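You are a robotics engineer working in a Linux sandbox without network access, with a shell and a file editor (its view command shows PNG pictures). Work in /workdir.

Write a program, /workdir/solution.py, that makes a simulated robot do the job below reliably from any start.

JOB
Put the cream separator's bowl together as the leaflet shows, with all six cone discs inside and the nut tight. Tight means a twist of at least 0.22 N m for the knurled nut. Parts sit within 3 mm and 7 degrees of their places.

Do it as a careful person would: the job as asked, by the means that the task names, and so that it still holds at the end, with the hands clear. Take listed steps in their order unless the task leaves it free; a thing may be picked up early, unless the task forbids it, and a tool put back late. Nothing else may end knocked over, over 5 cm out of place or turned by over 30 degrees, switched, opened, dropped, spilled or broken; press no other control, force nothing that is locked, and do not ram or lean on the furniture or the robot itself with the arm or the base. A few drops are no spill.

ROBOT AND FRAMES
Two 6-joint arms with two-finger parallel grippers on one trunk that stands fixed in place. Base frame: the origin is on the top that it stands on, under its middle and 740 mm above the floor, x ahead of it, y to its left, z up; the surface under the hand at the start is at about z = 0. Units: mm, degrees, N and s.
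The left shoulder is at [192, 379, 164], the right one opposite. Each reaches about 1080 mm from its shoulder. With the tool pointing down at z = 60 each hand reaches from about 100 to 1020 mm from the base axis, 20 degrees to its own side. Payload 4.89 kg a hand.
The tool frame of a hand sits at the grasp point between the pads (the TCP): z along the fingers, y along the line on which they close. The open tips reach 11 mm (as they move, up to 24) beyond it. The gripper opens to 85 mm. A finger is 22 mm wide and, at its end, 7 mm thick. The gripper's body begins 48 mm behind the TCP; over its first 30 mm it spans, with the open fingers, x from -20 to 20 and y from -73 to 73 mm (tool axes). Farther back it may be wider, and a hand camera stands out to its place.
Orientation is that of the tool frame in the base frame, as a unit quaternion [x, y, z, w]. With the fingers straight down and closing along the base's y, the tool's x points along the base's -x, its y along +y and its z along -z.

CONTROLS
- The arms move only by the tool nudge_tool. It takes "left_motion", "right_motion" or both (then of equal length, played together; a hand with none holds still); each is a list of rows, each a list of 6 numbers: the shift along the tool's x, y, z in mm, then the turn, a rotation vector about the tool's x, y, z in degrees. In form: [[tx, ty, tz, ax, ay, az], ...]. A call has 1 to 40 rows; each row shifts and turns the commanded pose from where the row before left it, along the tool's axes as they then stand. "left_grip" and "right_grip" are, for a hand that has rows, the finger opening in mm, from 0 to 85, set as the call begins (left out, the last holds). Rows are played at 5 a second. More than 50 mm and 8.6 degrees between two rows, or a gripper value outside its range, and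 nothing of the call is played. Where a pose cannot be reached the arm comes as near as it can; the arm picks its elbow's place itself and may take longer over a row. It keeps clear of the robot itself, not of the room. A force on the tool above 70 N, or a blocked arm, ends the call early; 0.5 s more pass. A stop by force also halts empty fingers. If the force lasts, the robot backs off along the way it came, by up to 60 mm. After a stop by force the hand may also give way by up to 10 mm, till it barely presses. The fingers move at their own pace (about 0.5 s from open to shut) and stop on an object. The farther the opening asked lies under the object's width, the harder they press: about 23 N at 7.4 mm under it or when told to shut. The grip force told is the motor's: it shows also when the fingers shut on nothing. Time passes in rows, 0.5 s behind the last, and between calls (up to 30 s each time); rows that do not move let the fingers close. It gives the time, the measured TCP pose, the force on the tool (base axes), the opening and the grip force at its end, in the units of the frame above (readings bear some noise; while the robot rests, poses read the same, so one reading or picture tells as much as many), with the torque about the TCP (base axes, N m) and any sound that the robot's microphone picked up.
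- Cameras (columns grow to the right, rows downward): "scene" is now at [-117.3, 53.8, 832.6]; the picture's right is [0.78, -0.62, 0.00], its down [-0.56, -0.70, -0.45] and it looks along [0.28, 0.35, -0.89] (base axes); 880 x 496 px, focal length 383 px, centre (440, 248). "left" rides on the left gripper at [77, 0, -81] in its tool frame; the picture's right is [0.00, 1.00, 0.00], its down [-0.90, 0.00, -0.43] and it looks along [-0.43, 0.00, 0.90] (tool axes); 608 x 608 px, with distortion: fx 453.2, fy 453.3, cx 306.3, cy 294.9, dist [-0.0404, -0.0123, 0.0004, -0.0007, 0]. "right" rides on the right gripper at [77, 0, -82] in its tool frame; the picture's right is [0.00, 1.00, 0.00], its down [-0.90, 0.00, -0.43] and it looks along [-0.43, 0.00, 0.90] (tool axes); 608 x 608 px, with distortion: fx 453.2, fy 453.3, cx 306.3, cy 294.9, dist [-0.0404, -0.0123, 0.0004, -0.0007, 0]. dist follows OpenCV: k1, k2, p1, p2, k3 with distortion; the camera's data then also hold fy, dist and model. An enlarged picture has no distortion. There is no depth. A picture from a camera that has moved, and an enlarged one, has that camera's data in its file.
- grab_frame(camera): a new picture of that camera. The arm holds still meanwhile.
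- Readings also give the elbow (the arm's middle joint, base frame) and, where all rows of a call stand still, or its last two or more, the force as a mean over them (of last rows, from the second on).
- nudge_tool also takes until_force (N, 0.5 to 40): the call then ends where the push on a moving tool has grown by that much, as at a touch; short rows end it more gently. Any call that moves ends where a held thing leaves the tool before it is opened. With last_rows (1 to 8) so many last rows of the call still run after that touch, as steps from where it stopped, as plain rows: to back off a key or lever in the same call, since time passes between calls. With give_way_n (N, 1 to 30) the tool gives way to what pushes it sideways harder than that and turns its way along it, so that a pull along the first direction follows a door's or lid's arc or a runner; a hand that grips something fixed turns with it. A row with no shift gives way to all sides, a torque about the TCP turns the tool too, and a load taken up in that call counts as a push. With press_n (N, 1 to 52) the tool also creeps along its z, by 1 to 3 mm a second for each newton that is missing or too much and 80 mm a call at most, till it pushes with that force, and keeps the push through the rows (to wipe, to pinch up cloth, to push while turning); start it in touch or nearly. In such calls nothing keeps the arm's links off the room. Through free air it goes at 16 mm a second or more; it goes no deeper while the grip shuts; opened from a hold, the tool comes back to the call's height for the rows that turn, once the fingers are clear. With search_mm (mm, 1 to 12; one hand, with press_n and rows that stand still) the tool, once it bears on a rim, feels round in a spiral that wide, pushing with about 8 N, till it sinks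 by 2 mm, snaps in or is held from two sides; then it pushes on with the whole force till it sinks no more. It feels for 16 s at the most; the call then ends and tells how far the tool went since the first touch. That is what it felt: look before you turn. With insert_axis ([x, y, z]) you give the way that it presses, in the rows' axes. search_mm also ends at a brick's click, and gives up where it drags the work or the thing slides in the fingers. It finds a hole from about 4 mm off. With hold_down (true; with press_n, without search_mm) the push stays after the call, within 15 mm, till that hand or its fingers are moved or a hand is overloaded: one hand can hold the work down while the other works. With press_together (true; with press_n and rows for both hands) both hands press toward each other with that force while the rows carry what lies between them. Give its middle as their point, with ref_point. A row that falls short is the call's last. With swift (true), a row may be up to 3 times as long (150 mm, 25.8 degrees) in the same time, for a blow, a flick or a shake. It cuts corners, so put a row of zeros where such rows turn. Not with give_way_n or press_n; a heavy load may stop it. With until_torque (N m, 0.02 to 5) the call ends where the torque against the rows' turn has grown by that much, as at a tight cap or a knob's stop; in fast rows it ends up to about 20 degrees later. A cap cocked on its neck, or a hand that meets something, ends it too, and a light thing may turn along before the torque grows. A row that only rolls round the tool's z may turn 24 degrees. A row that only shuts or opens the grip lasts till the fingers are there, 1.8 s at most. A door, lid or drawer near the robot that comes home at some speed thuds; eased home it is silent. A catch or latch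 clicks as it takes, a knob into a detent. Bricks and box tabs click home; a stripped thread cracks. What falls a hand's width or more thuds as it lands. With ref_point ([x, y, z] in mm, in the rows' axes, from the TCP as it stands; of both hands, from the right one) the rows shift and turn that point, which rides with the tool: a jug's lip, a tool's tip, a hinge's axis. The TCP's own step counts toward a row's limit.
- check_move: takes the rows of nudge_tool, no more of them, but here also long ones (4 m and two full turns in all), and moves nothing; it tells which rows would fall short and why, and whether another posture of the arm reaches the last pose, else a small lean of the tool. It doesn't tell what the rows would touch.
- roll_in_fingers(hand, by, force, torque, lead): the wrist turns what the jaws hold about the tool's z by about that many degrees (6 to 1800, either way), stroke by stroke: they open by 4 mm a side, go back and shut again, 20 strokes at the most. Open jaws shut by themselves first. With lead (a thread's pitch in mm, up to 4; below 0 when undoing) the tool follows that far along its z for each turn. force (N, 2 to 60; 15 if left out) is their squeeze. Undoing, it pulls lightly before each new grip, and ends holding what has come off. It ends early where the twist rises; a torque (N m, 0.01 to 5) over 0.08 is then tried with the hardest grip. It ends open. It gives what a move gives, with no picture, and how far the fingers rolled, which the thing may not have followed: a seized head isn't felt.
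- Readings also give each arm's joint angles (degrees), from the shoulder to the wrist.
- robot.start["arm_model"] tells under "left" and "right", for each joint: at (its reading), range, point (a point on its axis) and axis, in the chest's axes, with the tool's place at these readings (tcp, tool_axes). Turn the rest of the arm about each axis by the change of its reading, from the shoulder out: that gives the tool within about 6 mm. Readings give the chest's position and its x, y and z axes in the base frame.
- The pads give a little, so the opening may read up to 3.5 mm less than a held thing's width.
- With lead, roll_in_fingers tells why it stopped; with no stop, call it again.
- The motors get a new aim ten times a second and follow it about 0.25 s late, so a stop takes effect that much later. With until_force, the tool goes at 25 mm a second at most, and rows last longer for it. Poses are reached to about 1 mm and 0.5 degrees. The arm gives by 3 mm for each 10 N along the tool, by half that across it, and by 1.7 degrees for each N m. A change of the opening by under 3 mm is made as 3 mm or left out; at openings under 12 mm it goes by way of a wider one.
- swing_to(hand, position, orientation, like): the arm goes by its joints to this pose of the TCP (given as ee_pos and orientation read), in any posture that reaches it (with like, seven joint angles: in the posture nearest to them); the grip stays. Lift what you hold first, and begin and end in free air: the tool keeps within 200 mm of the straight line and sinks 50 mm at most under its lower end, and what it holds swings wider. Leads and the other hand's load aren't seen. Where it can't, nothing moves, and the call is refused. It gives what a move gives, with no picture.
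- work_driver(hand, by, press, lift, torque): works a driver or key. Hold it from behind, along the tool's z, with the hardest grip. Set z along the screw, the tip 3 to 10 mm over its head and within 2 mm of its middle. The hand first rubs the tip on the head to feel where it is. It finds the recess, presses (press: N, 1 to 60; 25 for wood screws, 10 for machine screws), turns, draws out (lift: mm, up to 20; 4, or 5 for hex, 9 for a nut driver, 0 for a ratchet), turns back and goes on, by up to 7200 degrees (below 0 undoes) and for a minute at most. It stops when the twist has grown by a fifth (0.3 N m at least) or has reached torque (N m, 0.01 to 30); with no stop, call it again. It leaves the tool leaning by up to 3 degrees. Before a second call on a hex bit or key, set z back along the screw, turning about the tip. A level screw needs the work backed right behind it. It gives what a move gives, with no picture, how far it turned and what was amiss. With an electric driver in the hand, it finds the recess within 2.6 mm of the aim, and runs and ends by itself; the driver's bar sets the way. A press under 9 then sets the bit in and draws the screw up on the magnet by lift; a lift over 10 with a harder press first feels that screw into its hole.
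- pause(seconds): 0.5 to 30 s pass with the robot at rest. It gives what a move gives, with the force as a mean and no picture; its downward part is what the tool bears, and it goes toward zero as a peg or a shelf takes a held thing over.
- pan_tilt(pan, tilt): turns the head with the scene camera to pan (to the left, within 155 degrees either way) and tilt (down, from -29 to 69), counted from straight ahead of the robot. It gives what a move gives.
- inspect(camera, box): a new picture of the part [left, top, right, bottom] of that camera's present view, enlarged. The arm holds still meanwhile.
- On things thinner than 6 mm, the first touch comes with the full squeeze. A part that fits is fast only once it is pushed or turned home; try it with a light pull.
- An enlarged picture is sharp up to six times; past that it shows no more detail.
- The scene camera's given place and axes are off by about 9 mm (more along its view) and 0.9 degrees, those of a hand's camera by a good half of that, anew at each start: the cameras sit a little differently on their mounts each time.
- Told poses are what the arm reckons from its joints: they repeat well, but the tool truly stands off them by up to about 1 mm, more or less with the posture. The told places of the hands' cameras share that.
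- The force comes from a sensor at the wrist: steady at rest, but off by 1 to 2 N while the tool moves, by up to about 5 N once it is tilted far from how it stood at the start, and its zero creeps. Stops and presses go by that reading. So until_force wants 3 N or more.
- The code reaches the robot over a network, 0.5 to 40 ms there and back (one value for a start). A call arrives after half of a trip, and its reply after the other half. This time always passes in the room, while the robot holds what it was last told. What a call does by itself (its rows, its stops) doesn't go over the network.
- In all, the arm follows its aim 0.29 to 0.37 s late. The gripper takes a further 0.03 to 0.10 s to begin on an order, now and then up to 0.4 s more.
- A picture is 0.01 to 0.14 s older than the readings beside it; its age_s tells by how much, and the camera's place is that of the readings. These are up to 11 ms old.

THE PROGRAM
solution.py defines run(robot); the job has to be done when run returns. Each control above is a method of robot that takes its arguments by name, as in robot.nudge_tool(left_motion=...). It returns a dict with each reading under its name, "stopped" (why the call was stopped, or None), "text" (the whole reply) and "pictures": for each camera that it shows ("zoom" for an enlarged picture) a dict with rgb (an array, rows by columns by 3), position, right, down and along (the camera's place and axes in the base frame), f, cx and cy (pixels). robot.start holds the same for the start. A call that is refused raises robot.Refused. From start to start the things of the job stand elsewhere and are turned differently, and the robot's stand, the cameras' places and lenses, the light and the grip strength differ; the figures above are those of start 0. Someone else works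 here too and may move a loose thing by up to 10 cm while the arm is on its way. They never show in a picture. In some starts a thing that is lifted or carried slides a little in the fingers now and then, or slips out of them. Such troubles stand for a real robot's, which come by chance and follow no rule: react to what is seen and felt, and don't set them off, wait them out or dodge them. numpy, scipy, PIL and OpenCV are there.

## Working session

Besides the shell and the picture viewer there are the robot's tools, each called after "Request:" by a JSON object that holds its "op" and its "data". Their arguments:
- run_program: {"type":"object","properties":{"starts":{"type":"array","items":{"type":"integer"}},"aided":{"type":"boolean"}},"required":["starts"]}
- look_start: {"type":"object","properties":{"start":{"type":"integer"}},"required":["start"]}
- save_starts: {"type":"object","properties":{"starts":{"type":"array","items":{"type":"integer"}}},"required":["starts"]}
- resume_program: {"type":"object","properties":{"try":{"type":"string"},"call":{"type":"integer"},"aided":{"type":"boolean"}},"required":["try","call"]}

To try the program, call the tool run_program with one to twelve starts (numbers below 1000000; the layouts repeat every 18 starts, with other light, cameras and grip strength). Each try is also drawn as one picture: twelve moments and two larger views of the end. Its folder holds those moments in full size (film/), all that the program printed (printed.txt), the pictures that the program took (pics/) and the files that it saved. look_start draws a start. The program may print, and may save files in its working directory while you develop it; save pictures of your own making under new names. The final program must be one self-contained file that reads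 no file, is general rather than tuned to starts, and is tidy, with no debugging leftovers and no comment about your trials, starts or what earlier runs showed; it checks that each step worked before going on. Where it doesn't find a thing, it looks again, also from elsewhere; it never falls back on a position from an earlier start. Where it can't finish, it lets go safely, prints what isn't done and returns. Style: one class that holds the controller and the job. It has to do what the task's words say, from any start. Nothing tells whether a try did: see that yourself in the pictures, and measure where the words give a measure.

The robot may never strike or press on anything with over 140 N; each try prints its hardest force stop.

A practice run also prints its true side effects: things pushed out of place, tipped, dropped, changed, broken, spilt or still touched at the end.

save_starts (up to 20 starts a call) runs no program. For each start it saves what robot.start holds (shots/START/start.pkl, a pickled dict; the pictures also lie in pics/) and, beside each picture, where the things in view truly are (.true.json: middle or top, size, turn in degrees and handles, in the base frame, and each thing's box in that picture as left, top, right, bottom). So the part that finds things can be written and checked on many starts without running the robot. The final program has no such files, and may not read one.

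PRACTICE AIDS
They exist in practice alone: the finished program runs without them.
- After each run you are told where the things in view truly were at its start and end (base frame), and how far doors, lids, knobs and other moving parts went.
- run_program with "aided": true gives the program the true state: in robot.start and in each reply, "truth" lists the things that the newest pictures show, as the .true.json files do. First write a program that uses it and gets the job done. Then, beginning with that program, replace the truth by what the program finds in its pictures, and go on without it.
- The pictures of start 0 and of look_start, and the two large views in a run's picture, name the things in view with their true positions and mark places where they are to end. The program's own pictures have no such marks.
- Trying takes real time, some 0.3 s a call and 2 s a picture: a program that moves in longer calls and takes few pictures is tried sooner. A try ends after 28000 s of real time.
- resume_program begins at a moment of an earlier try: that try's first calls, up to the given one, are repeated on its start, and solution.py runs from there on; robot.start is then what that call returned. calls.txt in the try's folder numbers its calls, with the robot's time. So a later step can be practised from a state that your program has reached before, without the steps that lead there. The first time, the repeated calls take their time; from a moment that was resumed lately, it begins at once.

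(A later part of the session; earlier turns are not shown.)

View /workdir/pics/g.png

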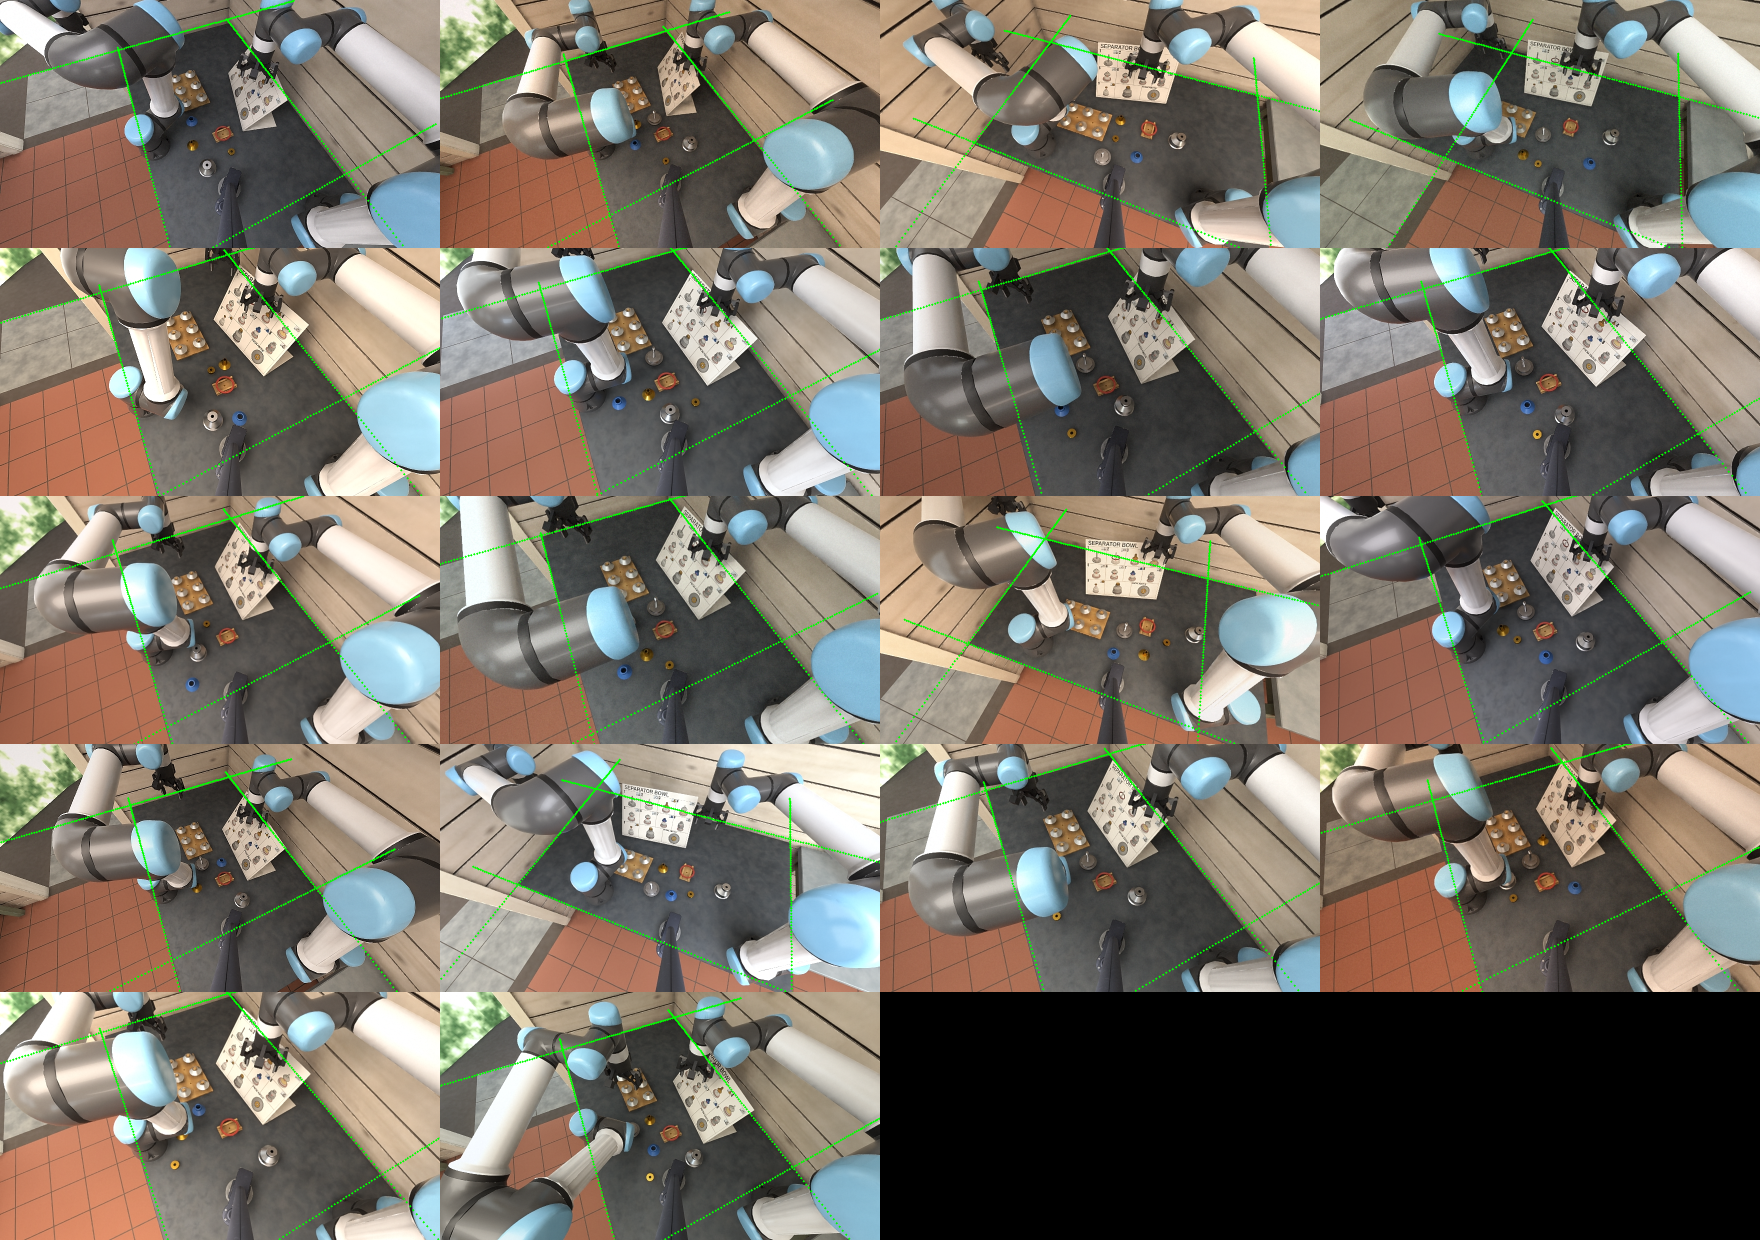

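```bash
cd /workdir && ls && ls src && cat src/p1_geo.py && cat src/p2_vision.py
```

```text
__pycache__
calib.pkl
dev.py
exp1.py
geo.py
kin.py
lib.py
meas.py
mont.py
off.py
pics
runs
shots
solution.py
src
start0
t1.py
t2.py
t3.py
t4.py
t5.py
t6.py
t7.py
t8.py
t9.py
views.pkl
vis.py
p1_geo.py
p2_vision.py
p2b_room.py
p3_arm.py
"""Puts a cream separator's bowl together with two arms: ring, carrier, six discs, top disc, hood and nut.

The parts are found by fitting their edges to the pictures. Each one is measured again in the fingers, set on the
spindle under a force guard and checked in its seat. Moves are planned round the room with a model of both arms.
Units are mm, degrees and N; poses are 4x4 matrices in the base frame.
"""
from types import SimpleNamespace as Record

import cv2
import numpy as np
from scipy.optimize import least_squares
from scipy.sparse.csgraph import dijkstra
from scipy.spatial.distance import cdist
from scipy.spatial.transform import Rotation

# ------------------------------------------------------------------------------------------------------ geometry

UP = np.array([0.0, 0.0, 1.0])


def frame(position=(0, 0, 0), turn=(0, 0, 0)):
    """A pose from a position and a rotation vector."""
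    pose = np.eye(4)
    pose[:3, :3] = Rotation.from_rotvec(turn, degrees=True).as_matrix()
    pose[:3, 3] = position
    return pose


def upright(position, yaw=0.0):
    return frame(position, (0, 0, yaw))


def raised(pose, height):
    return frame(height * UP) @ pose


def apply(pose, points):
    return points @ pose[:3, :3].T + pose[:3, 3]


def inverse(pose):
    return np.linalg.inv(pose)


def turn_of(pose):
    return Rotation.from_matrix(pose[:3, :3]).as_rotvec(degrees=True)


def yaw_of(pose):
    return np.degrees(np.arctan2(pose[1, 0], pose[0, 0]))


def lean_of(pose):
    return np.degrees(np.arccos(np.clip(pose[2, 2], -1, 1)))


def apart(first, second):
    """The level distance between two poses."""
    return np.linalg.norm(first[:2, 3] - second[:2, 3])


def heading(degrees):
    """Level unit vectors for these azimuths."""
    angle = np.radians(degrees)
    return np.stack([np.cos(angle), np.sin(angle), 0 * angle], axis=-1)


def unit(vectors):
    return vectors / (np.linalg.norm(vectors, axis=-1, keepdims=True) + 1e-12)


def wrap(angle, period=360.0):
    return (angle + period / 2) % period - period / 2


def grid(*axes):
    """Every combination of the values along the axes, one to a row."""
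    return np.stack(np.meshgrid(*axes, indexing='ij'), axis=-1).reshape(-1, len(axes)).astype(float)


# ----------------------------------------------------------------------------------------------------- the parts

CELL = 0.25   # grain of the parts' cross sections


def turned_part(name, colour, section, rims, face, limbs=(), hexagons=(), **handling):
    """A part with its cross section (radius, height), of whose corners the rims show as circles and the limbs as
    outlines up to the next corner. Hexagons are (apothem, height); face is a circle that shows the colour."""
    solid = np.zeros((int(110 / CELL), int(45 / CELL)), np.uint8)
    cv2.fillPoly(solid, [np.round(np.array(section) / CELL).astype(np.int32)], 1)
    return Record(name=name, colour=colour, section=np.array(section), face=face, hexagons=hexagons,
                  rims=[section[i] for i in rims], limbs=[(section[i], section[i + 1]) for i in limbs],
                  solid=cv2.erode(solid, np.ones((3, 3), np.uint8)), radius=max(r for r, _ in section),
                  height=max(z for _, z in section), **handling)


# Handling: the part's point `hold` is taken by the pads' point `pad` (across the finger, back from its tip), where it
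# is `width` thick, with the tool at one of the `tilts`. `rests` are the heights at which it may wait on the bench.
BASE = turned_part(
    'base', 'steel', [(0, 0), (43, 0), (43, 13.8), (33.5, 14), (33.5, 19), (31.3, 24), (5.8, 24), (5.8, 101.5),
                      (5, 103), (0, 103)], rims=[2, 3, 5, 8], limbs=[6], face=(20, 24),
    hold=(0, 0, 72), pad=(0, 15), width=12, tilts=(0, -15), rests=(0,))
RING = turned_part(
    'sealing ring', 'red', [(34.1, 0), (42, 0), (42, 4.4), (41.4, 5), (34.1, 5)], rims=[0, 2, 4], face=(38, 5),
    hold=(0, 38, 3.5), pad=(-8, 1.7), width=8, tilts=(34,), rests=(14, 0))
CARRIER = turned_part(
    'disc carrier', 'brass', [(6.5, 0), (29, 0), (29, 1.4), (14.8, 17), (9.4, 17), (9.4, 45), (7.8, 49), (6.5, 49)],
    rims=[2, 3, 7], limbs=[2], hexagons=[(7.8, 49), (9.5, 17)], face=(22, 9.2),
    hold=(0, 0, 34.5), pad=(0, 12), width=19, tilts=(0, -15), rests=(0,))
DISC = turned_part(
    'cone disc', 'steel', [(28, 0), (31, 0), (31, 2), (16, 19.1), (9.9, 19.1), (9.9, 16), (15, 16)],
    rims=[2, 3], limbs=[2], hexagons=[(9.9, 19.1)], face=(23.5, 10.6),
    hold=(0, 0, 1), pad=(0, 4), width=62, tilts=(0,), rests=(27, 12, 0))
TOP_DISC = turned_part(
    'top disc', 'blue', [(28, 0), (31, 0), (31, 2), (16, 19.2), (15, 19.2), (15, 32.5), (14.5, 33), (11.7, 33),
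                         (11.7, 16)], rims=[2, 5, 7], limbs=[2, 4], face=(23.5, 10.6),
    hold=(0, 0, 27), pad=(0, 6), width=30, tilts=(0, -15), rests=(0,))
HOOD = turned_part(
    'hood', 'steel', [(35, 0), (42, 0), (42, 3.1), (37.8, 3.1), (37.8, 36), (20.4, 56), (20.4, 71), (19.5, 72),
                      (6.7, 72), (6.7, 67), (18, 56), (35, 35)], rims=[2, 4, 5, 6, 8], limbs=[3, 4, 5], face=(13, 72),
    hold=(0, 0, 64.5), pad=(0, 7.5), width=41, tilts=(0, -15), rests=(0,))
NUT = turned_part(
    'nut', 'brass', [(6.3, 0), (17.3, 0), (17.3, 13.5), (16.4, 15), (6.3, 15)], rims=[1, 3, 4], face=(11, 15),
    hold=(0, 0, 9), pad=(0, 6), width=34, tilts=(0,), rests=(0,))
PARTS = (BASE, RING, CARRIER, DISC, TOP_DISC, HOOD, NUT)

# The leaflet's steps: each part with the height of its foot in the finished bowl.
STEPS = [(RING, 14.0), (CARRIER, 24.0), *((DISC, 26.0 + 3.8 * index) for index in range(6)), (TOP_DISC, 49.0),
         (HOOD, 19.0), (NUT, 91.0)]
LEAFLET = Record(half_width=210.0, half_depth=97.0, height=265.0)


def tip_reach(opening):
    """How far the fingertips stand out beyond the TCP at this opening."""
    return np.sqrt(57.0 ** 2 - (opening / 2 - 5) ** 2) - 32


def cylinders_round(part, pose):
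    """Standing cylinders (x, y, radius, top) that enclose a part."""
    sides = np.linspace(part.section[:-1], part.section[1:], 30).reshape(-1, 2)
    levels = part.height * np.array([0, 0.25, 0.5, 0.75, 1])
    return [(*pose[:2, 3], sides[sides[:, 1] >= low, 0].max(), pose[2, 3] + high)
            for low, high in zip(levels, levels[1:])]


def spheres_round(part, pose):
    """Spheres (x, y, z, radius) round the foot of a part."""
    centres = apply(pose, (part.radius - 6) * heading(np.arange(0, 360, 45)) + 8 * UP)
    return np.c_[centres, np.full(8, 12.0)]


def gap_to_leaflet(points, pose):
    across, depth, height = np.moveaxis(abs(apply(inverse(pose), points)), -1, 0)
    slope = np.arctan2(LEAFLET.half_depth, LEAFLET.height)
    face = (depth - LEAFLET.half_depth) * np.cos(slope) + height * np.sin(slope)
    return np.max([across - LEAFLET.half_width, face, height - LEAFLET.height], axis=0)


# -------------------------------------------------------------------------------------------------------- vision

def make_view(picture, pose=None, tool=None, opening=None):
    """A picture with its camera's pose and, for a hand's camera, with that hand's pose and opening."""
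    if pose is None:
        pose = np.eye(4)
        pose[:3] = np.c_[picture['right'], picture['down'], picture['along'], picture['position']]
    image = picture['rgb'].astype(np.float32)
    image *= 90 / max(np.median(image), 40)
    return Record(image=image, smooth=cv2.GaussianBlur(image, (0, 0), 0.8), size=np.array(image.shape[1::-1]),
                  pose=pose, f=picture['f'], centre=np.array([picture['cx'], picture['cy']]) - 0.5,
                  tool=tool, opening=opening, fields={})


def project(view, points):
    local = (points - view.pose[:3, 3]) @ view.pose[:3, :3]
    return local[..., :2] / np.maximum(local[..., 2:], 1e-3) * view.f + view.centre


def pixels_per_mm(view, point):
    return view.f / max((point - view.pose[:3, 3]) @ view.pose[:3, 2], 1.0)


def in_picture(view, points, border=4):
    pixels = project(view, points)
    return np.all((pixels > border) & (pixels < view.size - 1 - border), axis=-1)


def pick(view, layer, points):
    """The values of a picture-sized layer where the points show."""
    pixels = np.rint(project(view, points).clip(0, view.size - 1)).astype(int)
    return layer[pixels[..., 1], pixels[..., 0]]


def behind_spheres(eye, points, centres, radii):
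    """Which points the spheres hide from the eye."""
    along = unit(points - eye) @ (centres - eye).T
    crossed = ((centres - eye) ** 2).sum(axis=1) - along ** 2 < radii ** 2
    return (crossed & (along > 0) & (along < np.linalg.norm(points - eye, axis=1)[:, None])).any(axis=1)


def in_sight(view, points, solids):
    """Which points the camera sees past the solids (pairs of part and pose) and past its own fingers."""
    eye = view.pose[:3, 3]
    seen = in_picture(view, points)
    rays = points[:, None] + unit(eye - points)[:, None] * np.arange(1.0, 130, 0.8)[:, None]
    for part, pose in solids:
        local = apply(inverse(pose), rays)
        column = (np.hypot(local[..., 0], local[..., 1]) / CELL + 0.5).astype(int)
        row = np.floor(local[..., 2] / CELL + 0.5).astype(int)
        rows, columns = part.solid.shape
        seen &= ~((row > 0) & part.solid[row.clip(0, rows - 1), column.clip(0, columns - 1)]).any(axis=1)
    if view.tool is not None:
        depths = np.minimum(np.arange(60.0, 150, 2), np.linalg.norm(points - eye, axis=1)[:, None])
        x, y, z = np.moveaxis(apply(inverse(view.tool), eye + unit(points - eye)[:, None] * depths[..., None]), -1, 0)
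        out, back = abs(y) - view.opening / 2, tip_reach(view.opening) - z
        seen &= ~((abs(x) < 13) & (back > -2) & (out > -1) & (out < 10 + 0.6 * back)).any(axis=1)
    return seen


def outline(part, eye, spacing):
    """Points and tangents along a part's edges as seen from the eye, all in the part's own frame."""
    points, tangents = [], []
    for radius, height in part.rims:
        angles = np.linspace(0, 360, int(12 + 22 * np.sqrt(radius) / spacing), endpoint=False)
        points.append(radius * heading(angles) + height * UP)
        tangents.append(heading(angles + 90))
    for apothem, height in part.hexagons:
        angles, along = grid(np.arange(0, 360, 60), np.linspace(-0.45, 0.45, 2 + int(8 / spacing))).T
        points.append(apothem * (heading(angles) + along[:, None] * heading(angles + 90)) + height * UP)
        tangents.append(heading(angles + 90))
    for (r0, z0), (r1, z1) in part.limbs:
        cosine = (r0 + (r1 - r0) / (z1 - z0) * (eye[2] - z0)) / (np.hypot(*eye[:2]) + 1e-9)
        if abs(cosine) < 0.9:
            for side in heading(np.degrees(np.arctan2(eye[1], eye[0]) + np.arccos(cosine) * np.array([-1, 1]))):
                low, high = r0 * side + z0 * UP, r1 * side + z1 * UP
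                shares = np.linspace(0.15, 0.85, 2 + int((z1 - z0) / spacing / 3))[:, None]
                points.append(low + shares * (high - low))
                tangents.append(0 * shares + unit(high - low))
    return np.vstack(points), np.vstack(tangents)


def edges_in_sight(view, part, pose, others=(), spacing=1.5):
    """The visible edge points of a part, in its own frame, with their normals in the picture."""
    points, tangents = outline(part, apply(inverse(pose), view.pose[:3, 3]), spacing)
    seen = in_sight(view, apply(pose, points), [(part, pose), *others])
    points, tangents = points[seen], tangents[seen]
    along = unit(project(view, apply(pose, points + 0.1 * tangents)) - project(view, apply(pose, points)))
    return points, along[:, ::-1] * [1, -1]


def edge_field(view, blur):
    """Per pixel, the direction of the colour edge as a doubled angle, of length near 1 where it is distinct."""
    blur = max(1, round(blur))
    if blur not in view.fields:
        image = cv2.GaussianBlur(view.image, (0, 0), max(0.6, blur / 3))
        gx, gy = cv2.Scharr(image, -1, 1, 0) / 32, cv2.Scharr(image, -1, 0, 1) / 32
        xx, yy, xy = (cv2.GaussianBlur(g.sum(axis=2), (0, 0), blur) for g in (gx * gx, gy * gy, gx * gy))
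        view.fields[blur] = (xx - yy + 2j * xy) / (xx + yy + 6.0 / blur)
    return view.fields[blur]


def match(view, part, typical, poses, tolerance, others=()):
    """How well a part's edges, chosen for a typical pose, lie on edges of the picture at each of the poses."""
    points, normals = edges_in_sight(view, part, typical, others, spacing=max(1.5, 2 * tolerance))
    field = edge_field(view, tolerance * pixels_per_mm(view, typical[:3, 3]))
    found = pick(view, field, points @ poses[:, :3, :3].transpose(0, 2, 1) + poses[:, None, :3, 3])
    return (found * (normals[:, 0] - 1j * normals[:, 1]) ** 2).real.sum(axis=1) / max(len(points), 1)


def nearest_edges(view, pixels, normals, reach):
    """For each pixel, the offset along its normal to the likeliest edge, and that edge's contrast."""
    offsets = np.arange(-np.ceil(reach) - 2, np.ceil(reach) + 2.1, 0.5)
    samples = (pixels[:, None] + normals[:, None] * offsets[:, None]).astype(np.float32)
    profile = cv2.remap(view.smooth, samples, None, cv2.INTER_LINEAR, borderMode=cv2.BORDER_REPLICATE)
    slope = np.linalg.norm(profile[:, 4:] - profile[:, :-4], axis=2) / 2
    before, here, after = slope[:, :-2], slope[:, 1:-1], slope[:, 2:]
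    peaks = np.where((here >= before) & (here > after), here, 0)
    best = (np.sqrt(peaks.clip(0, 25)) * np.exp(-0.7 * (offsets[3:-3] / reach) ** 2)).argmax(axis=1)
    before, here, after, contrast = (values[np.arange(len(best)), best] for values in (before, here, after, peaks))
    shift = 0.25 * (before - after) / np.minimum(before - 2 * here + after, -1e-6)
    return offsets[3:-3][best] + shift.clip(-0.5, 0.5), contrast


def refine(view, part, pose, free, others=(), reaches=(2.0, 1.2, 0.7, 0.45, 0.45)):
    """Fits the free ones of a part's three shifts and three turns to the edges; gives its pose and the share met."""
    ways = np.eye(6)[list(free)]
    nudges = [frame(0.01 * way[:3], 0.01 * way[3:]) for way in ways]
    for reach in reaches:
        if reach >= min(1.0, reaches[0]):
            points, normals = edges_in_sight(view, part, pose, others)
        if len(points) < 25:
            return pose, 0.0
        scale = pixels_per_mm(view, pose[:3, 3])
        pixels = project(view, apply(pose, points))
        offsets, contrast = nearest_edges(view, pixels, normals, max(1.5, reach * scale))
        slopes = np.stack([((project(view, apply(pose @ nudge, points)) - pixels) * normals).sum(axis=1) / 0.01
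                           for nudge in nudges], axis=1)
        step = np.zeros(len(ways))
        for _ in range(4):
            weights = contrast / (contrast + 4) / (1 + ((offsets - slopes @ step) / max(0.6, 0.4 * reach * scale)) ** 2)
            step = np.linalg.solve(slopes.T * weights @ slopes + 0.02 * scale ** 2 * np.eye(len(ways)),
                                   slopes.T * weights @ offsets)
        pose = pose @ frame(step @ ways[:, :3], step @ ways[:, 3:])
    met = (abs(offsets - slopes @ step) < max(0.7, 0.25 * scale)) & (contrast > 2.0)
    return pose, float(met.mean())


def fit(view, part, guess, spread, others=(), pivot=(0, 0, 0)):
    """The part's best pose within spread (three shifts, two turns about the pivot) of a guess, and its support."""
    free = list(np.flatnonzero(spread))
    draws = np.random.default_rng(0).uniform(-1, 1, (3000, 5)) * spread
    draws[0] = 0
    changes = np.tile(np.eye(4), (len(draws), 1, 1))
    changes[:, :3, :3] = Rotation.from_rotvec(np.c_[draws[:, 3:], np.zeros(len(draws))], degrees=True).as_matrix()
    changes[:, :3, 3] = draws[:, :3] + pivot - changes[:, :3, :3] @ np.array(pivot, float)
    poses = guess @ changes
    scores = match(view, part, guess, poses, 1.2, others)
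    fits = [refine(view, part, pose, free, others) for pose in (guess, *poses[np.argsort(-scores)[:2]])]
    pose, support = max(fits, key=lambda result: result[1])
    if part.hexagons:
        spun = [pose @ upright((0, 0, 0), yaw) for yaw in range(-30, 30, 3)]
        pose = max(spun, key=lambda trial: match(view, part, trial, trial[None], 0.3, others)[0])
        pose, support = refine(view, part, pose, free + [5], others, reaches=(0.8, 0.5, 0.4, 0.4))
    return pose, support


def colour_of(view, part, pose):
    """The name of the colour that a part's face would have at this pose."""
    points = apply(pose, part.face[0] * heading(np.arange(0, 360, 15)) + part.face[1] * UP)
    seen = points[in_sight(view, points, [(part, pose)])]
    red, green, blue = np.median(pick(view, view.smooth, seen), axis=0) if len(seen) else np.zeros(3)
    if blue > 1.35 * red:
        return 'blue'
    if red > 1.9 * green:
        return 'red'
    return 'brass' if red > 1.6 * blue else 'steel'


def detect(view, parts):
    """The parts that stand upright in a picture, best first, as records of part, pose and support."""
    eye, found = view.pose[:3, 3], []
    for part in parts:
        for height in part.rests:
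            reach = (eye[2] - height) / max(-view.pose[2, 2], 0.3)
            step = max(2.0, 3.0 * view.f / reach)
            columns, rows = np.arange(0, view.size[0], step), np.arange(0, view.size[1], step)
            rays = np.c_[(grid(columns, rows) - view.centre) / view.f, np.ones(len(columns) * len(rows))]
            rays = rays @ view.pose[:3, :3].T
            poses = np.tile(np.eye(4), (len(rays), 1, 1))
            poses[:, :3, 3] = eye + rays * (height - eye[2]) / np.minimum(rays[:, 2:], -0.3)
            typical = poses[len(columns) // 2 * len(rows) + len(rows) // 2]
            scores = match(view, part, typical, poses, 2.0).reshape(len(columns), len(rows))
            peaks = np.flatnonzero((scores == cv2.dilate(scores, np.ones((11, 11)))) & (scores > 0.3))
            for pose in poses[peaks[np.argsort(-scores.flat[peaks])[:12]]]:
                whole = in_picture(view, apply(pose, part.radius * heading(np.arange(0, 360, 45)))).all()
                if whole and colour_of(view, part, pose) == part.colour:
                    pose, support = refine(view, part, pose, (0, 1), reaches=(3.0, 2.0, 1.0, 0.7))
                    found.append(Record(part=part, pose=pose, support=support))
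    return sorted(found, key=lambda thing: -thing.support)
```

```bash
cd /workdir && cat src/p2b_room.py && cat src/p3_arm.py && cat lib.py
```

```text
def bench_masks(view, cells, centres, radii):
    """Which ground cells show bare bench top and which show something else; those behind the spheres are neither."""
    shown = in_picture(view, cells)
    shown[shown] = ~behind_spheres(view.pose[:3, 3], cells[shown], centres, radii)
    colours = pick(view, view.smooth, cells)
    bench = np.median(colours[shown & (cells[:, 0] > 0) & (np.linalg.norm(cells, axis=1) < 330)], axis=0)
    ratio = np.log((colours + 5) / (bench + 5))
    bare = (abs(ratio.mean(axis=1)) < 0.45) & (np.ptp(ratio, axis=1) < 0.2)
    return shown & bare, shown & ~bare


def find_sides(views, centres, radii):
    """The bench's four sides as (outward normal, offset), from wide pictures."""
    step = 8.0
    axis = np.arange(-900, 1400, step)
    cells = grid(axis, axis, [0])
    bare, other = np.any([bench_masks(view, cells, centres, radii) for view in views], axis=0).reshape(2, len(axis), -1)
    top = cv2.morphologyEx(bare.astype(np.uint8), cv2.MORPH_OPEN, np.ones((7, 7), np.uint8))
    labels = cv2.connectedComponents(top)[1].ravel()
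    top = (labels == np.bincount(labels[(labels > 0) & (np.linalg.norm(cells, axis=1) < 400)]).argmax())
    rim = cells[top & (cv2.dilate((other & ~bare).astype(np.uint8), np.ones((3, 3), np.uint8)).ravel() > 0)]

    def straightness(azimuth):
        return sum((np.histogram(rim @ normal, np.arange(-2000, 2000, 12.0))[0] ** 2.0).sum()
                   for normal in heading(azimuth + np.array([0, 90])))

    sides = []
    for normal in heading(max(np.arange(0, 90, 0.5), key=straightness) + np.arange(0, 360, 90)):
        offsets = np.arange(*np.percentile(cells[top] @ normal, [90, 100]), 4.0)
        counts = (abs(rim @ normal - offsets[:, None]) < 10).sum(axis=1)
        sides.append((normal, offsets[counts.argmax()] + step / 2))
    return sides


def find_leaflet(views, centres, radii):
    """The pose of the standing leaflet, a bright sheet with bare bench along its foot, and how well it fits."""
    across, rise = grid(np.linspace(-0.93, 0.93, 9), [0.06, 0.25, 0.5, 0.75, 0.94]).T
    beside, low = grid([-1.08, 1.08], [0.03, 0.12, 0.22, 0.32]).T
    across, rise = np.r_[across, beside, np.linspace(-0.95, 0.95, 10)], np.r_[rise, low, np.full(10, -0.05)]
    marks = np.c_[across * LEAFLET.half_width, (rise - 1) * LEAFLET.half_depth, rise * LEAFLET.height]
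    paper = (abs(across) < 1) & (rise > 0)
    layers = []
    for view in views:
        rays = np.c_[(grid(*map(np.arange, view.size)) - view.centre) / view.f, np.ones(view.size.prod())]
        hidden = behind_spheres(np.zeros(3), 5000 * rays[::4], apply(inverse(view.pose), centres), radii).repeat(4)
        brightness = np.log(cv2.medianBlur(view.smooth.min(axis=2), 5) + 5)
        bench = np.median(pick(view, brightness, grid(np.arange(80, 400, 20), np.arange(-100, 250, 20), [0])))
        layers.append((2 * (brightness - bench - 0.6)).clip(-1, 1) * ~hidden.reshape(view.size).T)

    def scores(trials):
        facing = heading(trials[:, 2])[:, None]
        points = marks[:, :1] * facing + marks[:, 1:2] * np.cross(UP, facing) + marks[:, 2:] * UP
        points[..., :2] += trials[:, None, :2]
        values = np.mean([pick(view, layer, points) * in_picture(view, points) for view, layer in zip(views, layers)], 0)
        return (values[:, paper].mean(axis=1) - values[:, ~paper].mean(axis=1)) / 2

    trials = grid(np.arange(0, 900, 16), np.arange(-500, 700, 16), np.arange(-30, 31, 5))
    trials[:, 2] += np.degrees(np.arctan2(trials[:, 1], trials[:, 0]))
    trials = np.vstack([trials - [0, 0, turn] for turn in (90, 150)])
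    best = trials[np.concatenate([scores(some) for some in np.array_split(trials, 20)]).argmax()]
    trials = best + grid(np.arange(-20, 21, 4), np.arange(-20, 21, 4), np.arange(-6, 7))
    values = scores(trials)
    x, y, yaw = trials[values > values.max() - 0.01].mean(axis=0)
    return upright((x, y, 0), yaw), values.max()


# ------------------------------------------------------------------------------------------------------ the arms

HANDS = ('right', 'left')
SIDE = {'right': 1.0, 'left': -1.0}
OTHER = {'right': 'left', 'left': 'right'}
SHOULDER = {hand: np.array([60.0, -420.0 * SIDE[hand], 164.0]) for hand in HANDS}
UPPER_ARM, FOREARM, WRIST_OFFSET, WRIST_LINK, HAND_LENGTH = 425.0, 392.0, 134.0, 100.0, 242.0
JOINT_LOW = np.array([-166.0, -90.0, 14.0, -60.0, 30.0, -168.0])
JOINT_HIGH = np.array([166.0, 105.0, 158.0, 265.0, 150.0, 168.0])
JOINT_LEVER = np.array([9.0, 9.0, 7.0, 4.0, 4.0, 1.5])   # about how many mm the hand goes for a degree
CAMERA_MOUNT = frame((77, 0, -81.4), (0, -25.5, 0)) @ frame(turn=(0, 0, 90))

# What the robot keeps its arms off: standing cylinders (x, y, radius, top), and spheres up the head's mast.
MAST_FOOT = [(0, 0, 60, 45), (0, 0, 42, 125)]
MAST = np.vstack([np.linspace((0, 0, 110, 24), (-160, 0, 800, 22), 28), [(-140, 0, 830, 90)]])
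COLUMN = {hand: [(*SHOULDER[hand][:2], radius, top) for radius, top in ((106, 60), (81, 200), (62, 235))]
          for hand in HANDS}

# Where the groups begin in the list of an arm's spheres.
FOREARM_FROM, WRIST_FROM, HAND_FROM, FINGERS_FROM = 16, 24, 38, 42


def pointing_down(position, yaw, tilt=0.0):
    """A tool pose whose camera looks toward the azimuth yaw; tilt leans the camera over the fingertips."""
    return upright(position, yaw) @ frame(turn=(0, 180 + tilt, 0))


def linkage(hand, joints):
    """The joints' places and axes and the tool's poses, for rows of six joint angles."""
    swing, lift, bend, pitch, roll, spin = np.radians(np.atleast_2d(joints)).T[:, :, None]
    out = heading(np.degrees(SIDE[hand] * swing[:, 0]))
    inward = SIDE[hand] * np.cross(UP, out)
    elbow = SHOULDER[hand] + UPPER_ARM * (np.sin(lift) * out + np.cos(lift) * UP)
    wrist = elbow + FOREARM * (np.sin(lift + bend) * out + np.cos(lift + bend) * UP)
    droop = lift + bend - pitch
    link = np.cos(droop) * out - np.sin(droop) * UP
    z = np.cos(roll) * inward - np.sin(roll) * (np.sin(droop) * out + np.cos(droop) * UP)
    x = -np.cos(spin) * link - SIDE[hand] * np.sin(spin) * np.cross(z, link)
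    knuckle = wrist + WRIST_OFFSET * inward + WRIST_LINK * link
    tool = np.tile(np.eye(4), (len(out), 1, 1))
    tool[:, :3] = np.stack([x, np.cross(z, x), z, knuckle + HAND_LENGTH * z], axis=-1)
    return Record(inward=inward, elbow=elbow, wrist=wrist, link=link, knuckle=knuckle, tool=tool,
                  reach=((knuckle - SHOULDER[hand]) * out).sum(axis=1))


def joints_for(hand, tool):
    """The elbow-up joint angles that reach a tool pose, or NaNs."""
    x, y, z, position = tool[:3].T
    knuckle = position - HAND_LENGTH * z - SHOULDER[hand]
    with np.errstate(invalid='ignore'):
        swing = SIDE[hand] * np.arctan2(knuckle[1], knuckle[0]) - np.arcsin(WRIST_OFFSET / np.hypot(*knuckle[:2]))
        out = heading(np.degrees(SIDE[hand] * swing))
        inward = SIDE[hand] * np.cross(UP, out)
        link = unit(SIDE[hand] * np.cross(z, inward))
        wrist = knuckle - WRIST_LINK * link
        ahead, above = wrist @ out, wrist[2]
        bend = np.arccos((ahead ** 2 + above ** 2 - UPPER_ARM ** 2 - FOREARM ** 2) / (2 * UPPER_ARM * FOREARM))
        lift = np.arctan2(ahead, above) - np.arctan2(FOREARM * np.sin(bend), UPPER_ARM + FOREARM * np.cos(bend))
        pitch = lift + bend - np.arctan2(-link[2], link @ out)
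        spin = SIDE[hand] * np.arctan2(y @ link, -x @ link)
        return np.degrees([swing, lift, bend, pitch, np.arccos(z @ inward), spin])


def hand_spheres(opening, load=()):
    """Spheres (x, y, z, radius) in the tool frame: camera and side box, then palm, fingers and the load's."""
    half, tip = opening / 2, tip_reach(opening)
    fingers = [(x, side * y, z, radius) for side in (-1, 1) for x, y, z, radius in (
        (-6, half + 3, tip - 5, 7), (6, half + 3, tip - 5, 7), (0, half + 7, tip - 22, 14),
        (0, half + 10, tip - 44, 19), (0, 30 + half / 2, -66, 23))]
    return np.array([(80, 0, -92, 27), (52, 0, -104, 18), (-39, 0, -80, 23), (-39, 0, -105, 23), (0, 0, -76, 32),
                     *fingers, *load], float)


def arm_spheres(hand, joints, on_hand):
    """Centres (a row of them for each row of joint angles) and radii of spheres that enclose an arm with room."""
    arm = linkage(hand, joints)
    shoulder, inward, z = SHOULDER[hand], arm.inward, arm.tool[:, :3, 2]
    outer_wrist = arm.wrist + WRIST_OFFSET * inward
    links = [(shoulder + 110 * inward, shoulder + 160 * inward, 2, 68),
             (shoulder + 138 * inward, arm.elbow + 138 * inward, 10, 62),
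             (arm.elbow + 160 * inward, arm.elbow + 10 * inward, 4, 70),
             (0.9 * arm.elbow + 0.1 * arm.wrist + 7 * inward, arm.wrist + 7 * inward, 8, 54),
             (arm.wrist - 25 * inward, outer_wrist, 5, 52),
             (outer_wrist - 25 * arm.link, arm.knuckle, 4, 52),
             (arm.knuckle - 25 * z, arm.knuckle + 135 * z, 5, 48)]
    centres = [np.linspace(start, end, count, axis=1) for start, end, count, _ in links]
    centres.append(on_hand[:, :3] @ arm.tool[:, :3, :3].transpose(0, 2, 1) + arm.tool[:, None, :3, 3])
    radii = [np.full(count, radius) for _, _, count, radius in links] + [on_hand[:, 3]]
    return np.concatenate(centres, axis=1), np.concatenate(radii)


def gap_to_spheres(centres, others, radii):
    return (cdist(centres.reshape(-1, 3), others) - radii).min(axis=1).reshape(centres.shape[:-1])


def gap_to_cylinders(centres, cylinders):
    cylinders = np.array(cylinders, float).reshape(-1, 4)
    flat = centres.reshape(-1, 3)
    beside, above = cdist(flat[:, :2], cylinders[:, :2]) - cylinders[:, 2], flat[:, 2:] - cylinders[:, 3]
    gaps = np.hypot(beside.clip(0), above.clip(0)) + np.maximum(beside, above).clip(None, 0)
    return gaps.min(axis=1, initial=1e3).reshape(centres.shape[:-1])


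def gap_to_itself(centres, radii):
    """For each sphere of the wrist and hand, the gap to the links that it can fold against."""
    gaps = np.full(centres.shape[:2], 1e3)
    for first, links in ((WRIST_FROM + 9, slice(0, FOREARM_FROM - 4)), (HAND_FROM, slice(0, WRIST_FROM))):
        between = np.linalg.norm(centres[:, first:, None] - centres[:, None, links], axis=3) - radii[links] - 24
        gaps[:, first:] = between.min(axis=2)
    return gaps


def rows_between(start, end, stride=45.0, twist=8.0):
    """Rows for nudge_tool that take the tool along the straight line between two poses."""
    change = inverse(start) @ end
    turn = turn_of(change)
    count = int(np.ceil(max(np.linalg.norm(change[:3, 3]) / stride, np.linalg.norm(turn) / twist, 1e-3)))
    return [[*(frame(turn=-turn * index / count)[:3, :3] @ change[:3, 3] / count).tolist(), *(turn / count).tolist()]
            for index in range(count)]


for f in ('p1_geo','p2_vision','p2b_room','p3_arm'): exec(compile(open(f'/workdir/src/{f}.py').read(),f,'exec'))
KEY=dict(base=BASE,ring=RING,carrier=CARRIER,disc=DISC,top=TOP_DISC,hood=HOOD,nut=NUT)
np.set_printoptions(precision=2,suppress=True,linewidth=200)
def draw(view,part,pose,others=(),img=None,col=(0,255,0),r=18):
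    if img is None: img=view.image.clip(0,255).astype(np.uint8)[:,:,::-1].copy()
    P,N=edges_in_sight(view,part,pose,others)
    for u in project(view,apply(pose,P)): cv2.circle(img,tuple(np.rint(u*16).astype(int).tolist()),r,col,-1,cv2.LINE_AA,4)
    return img
```

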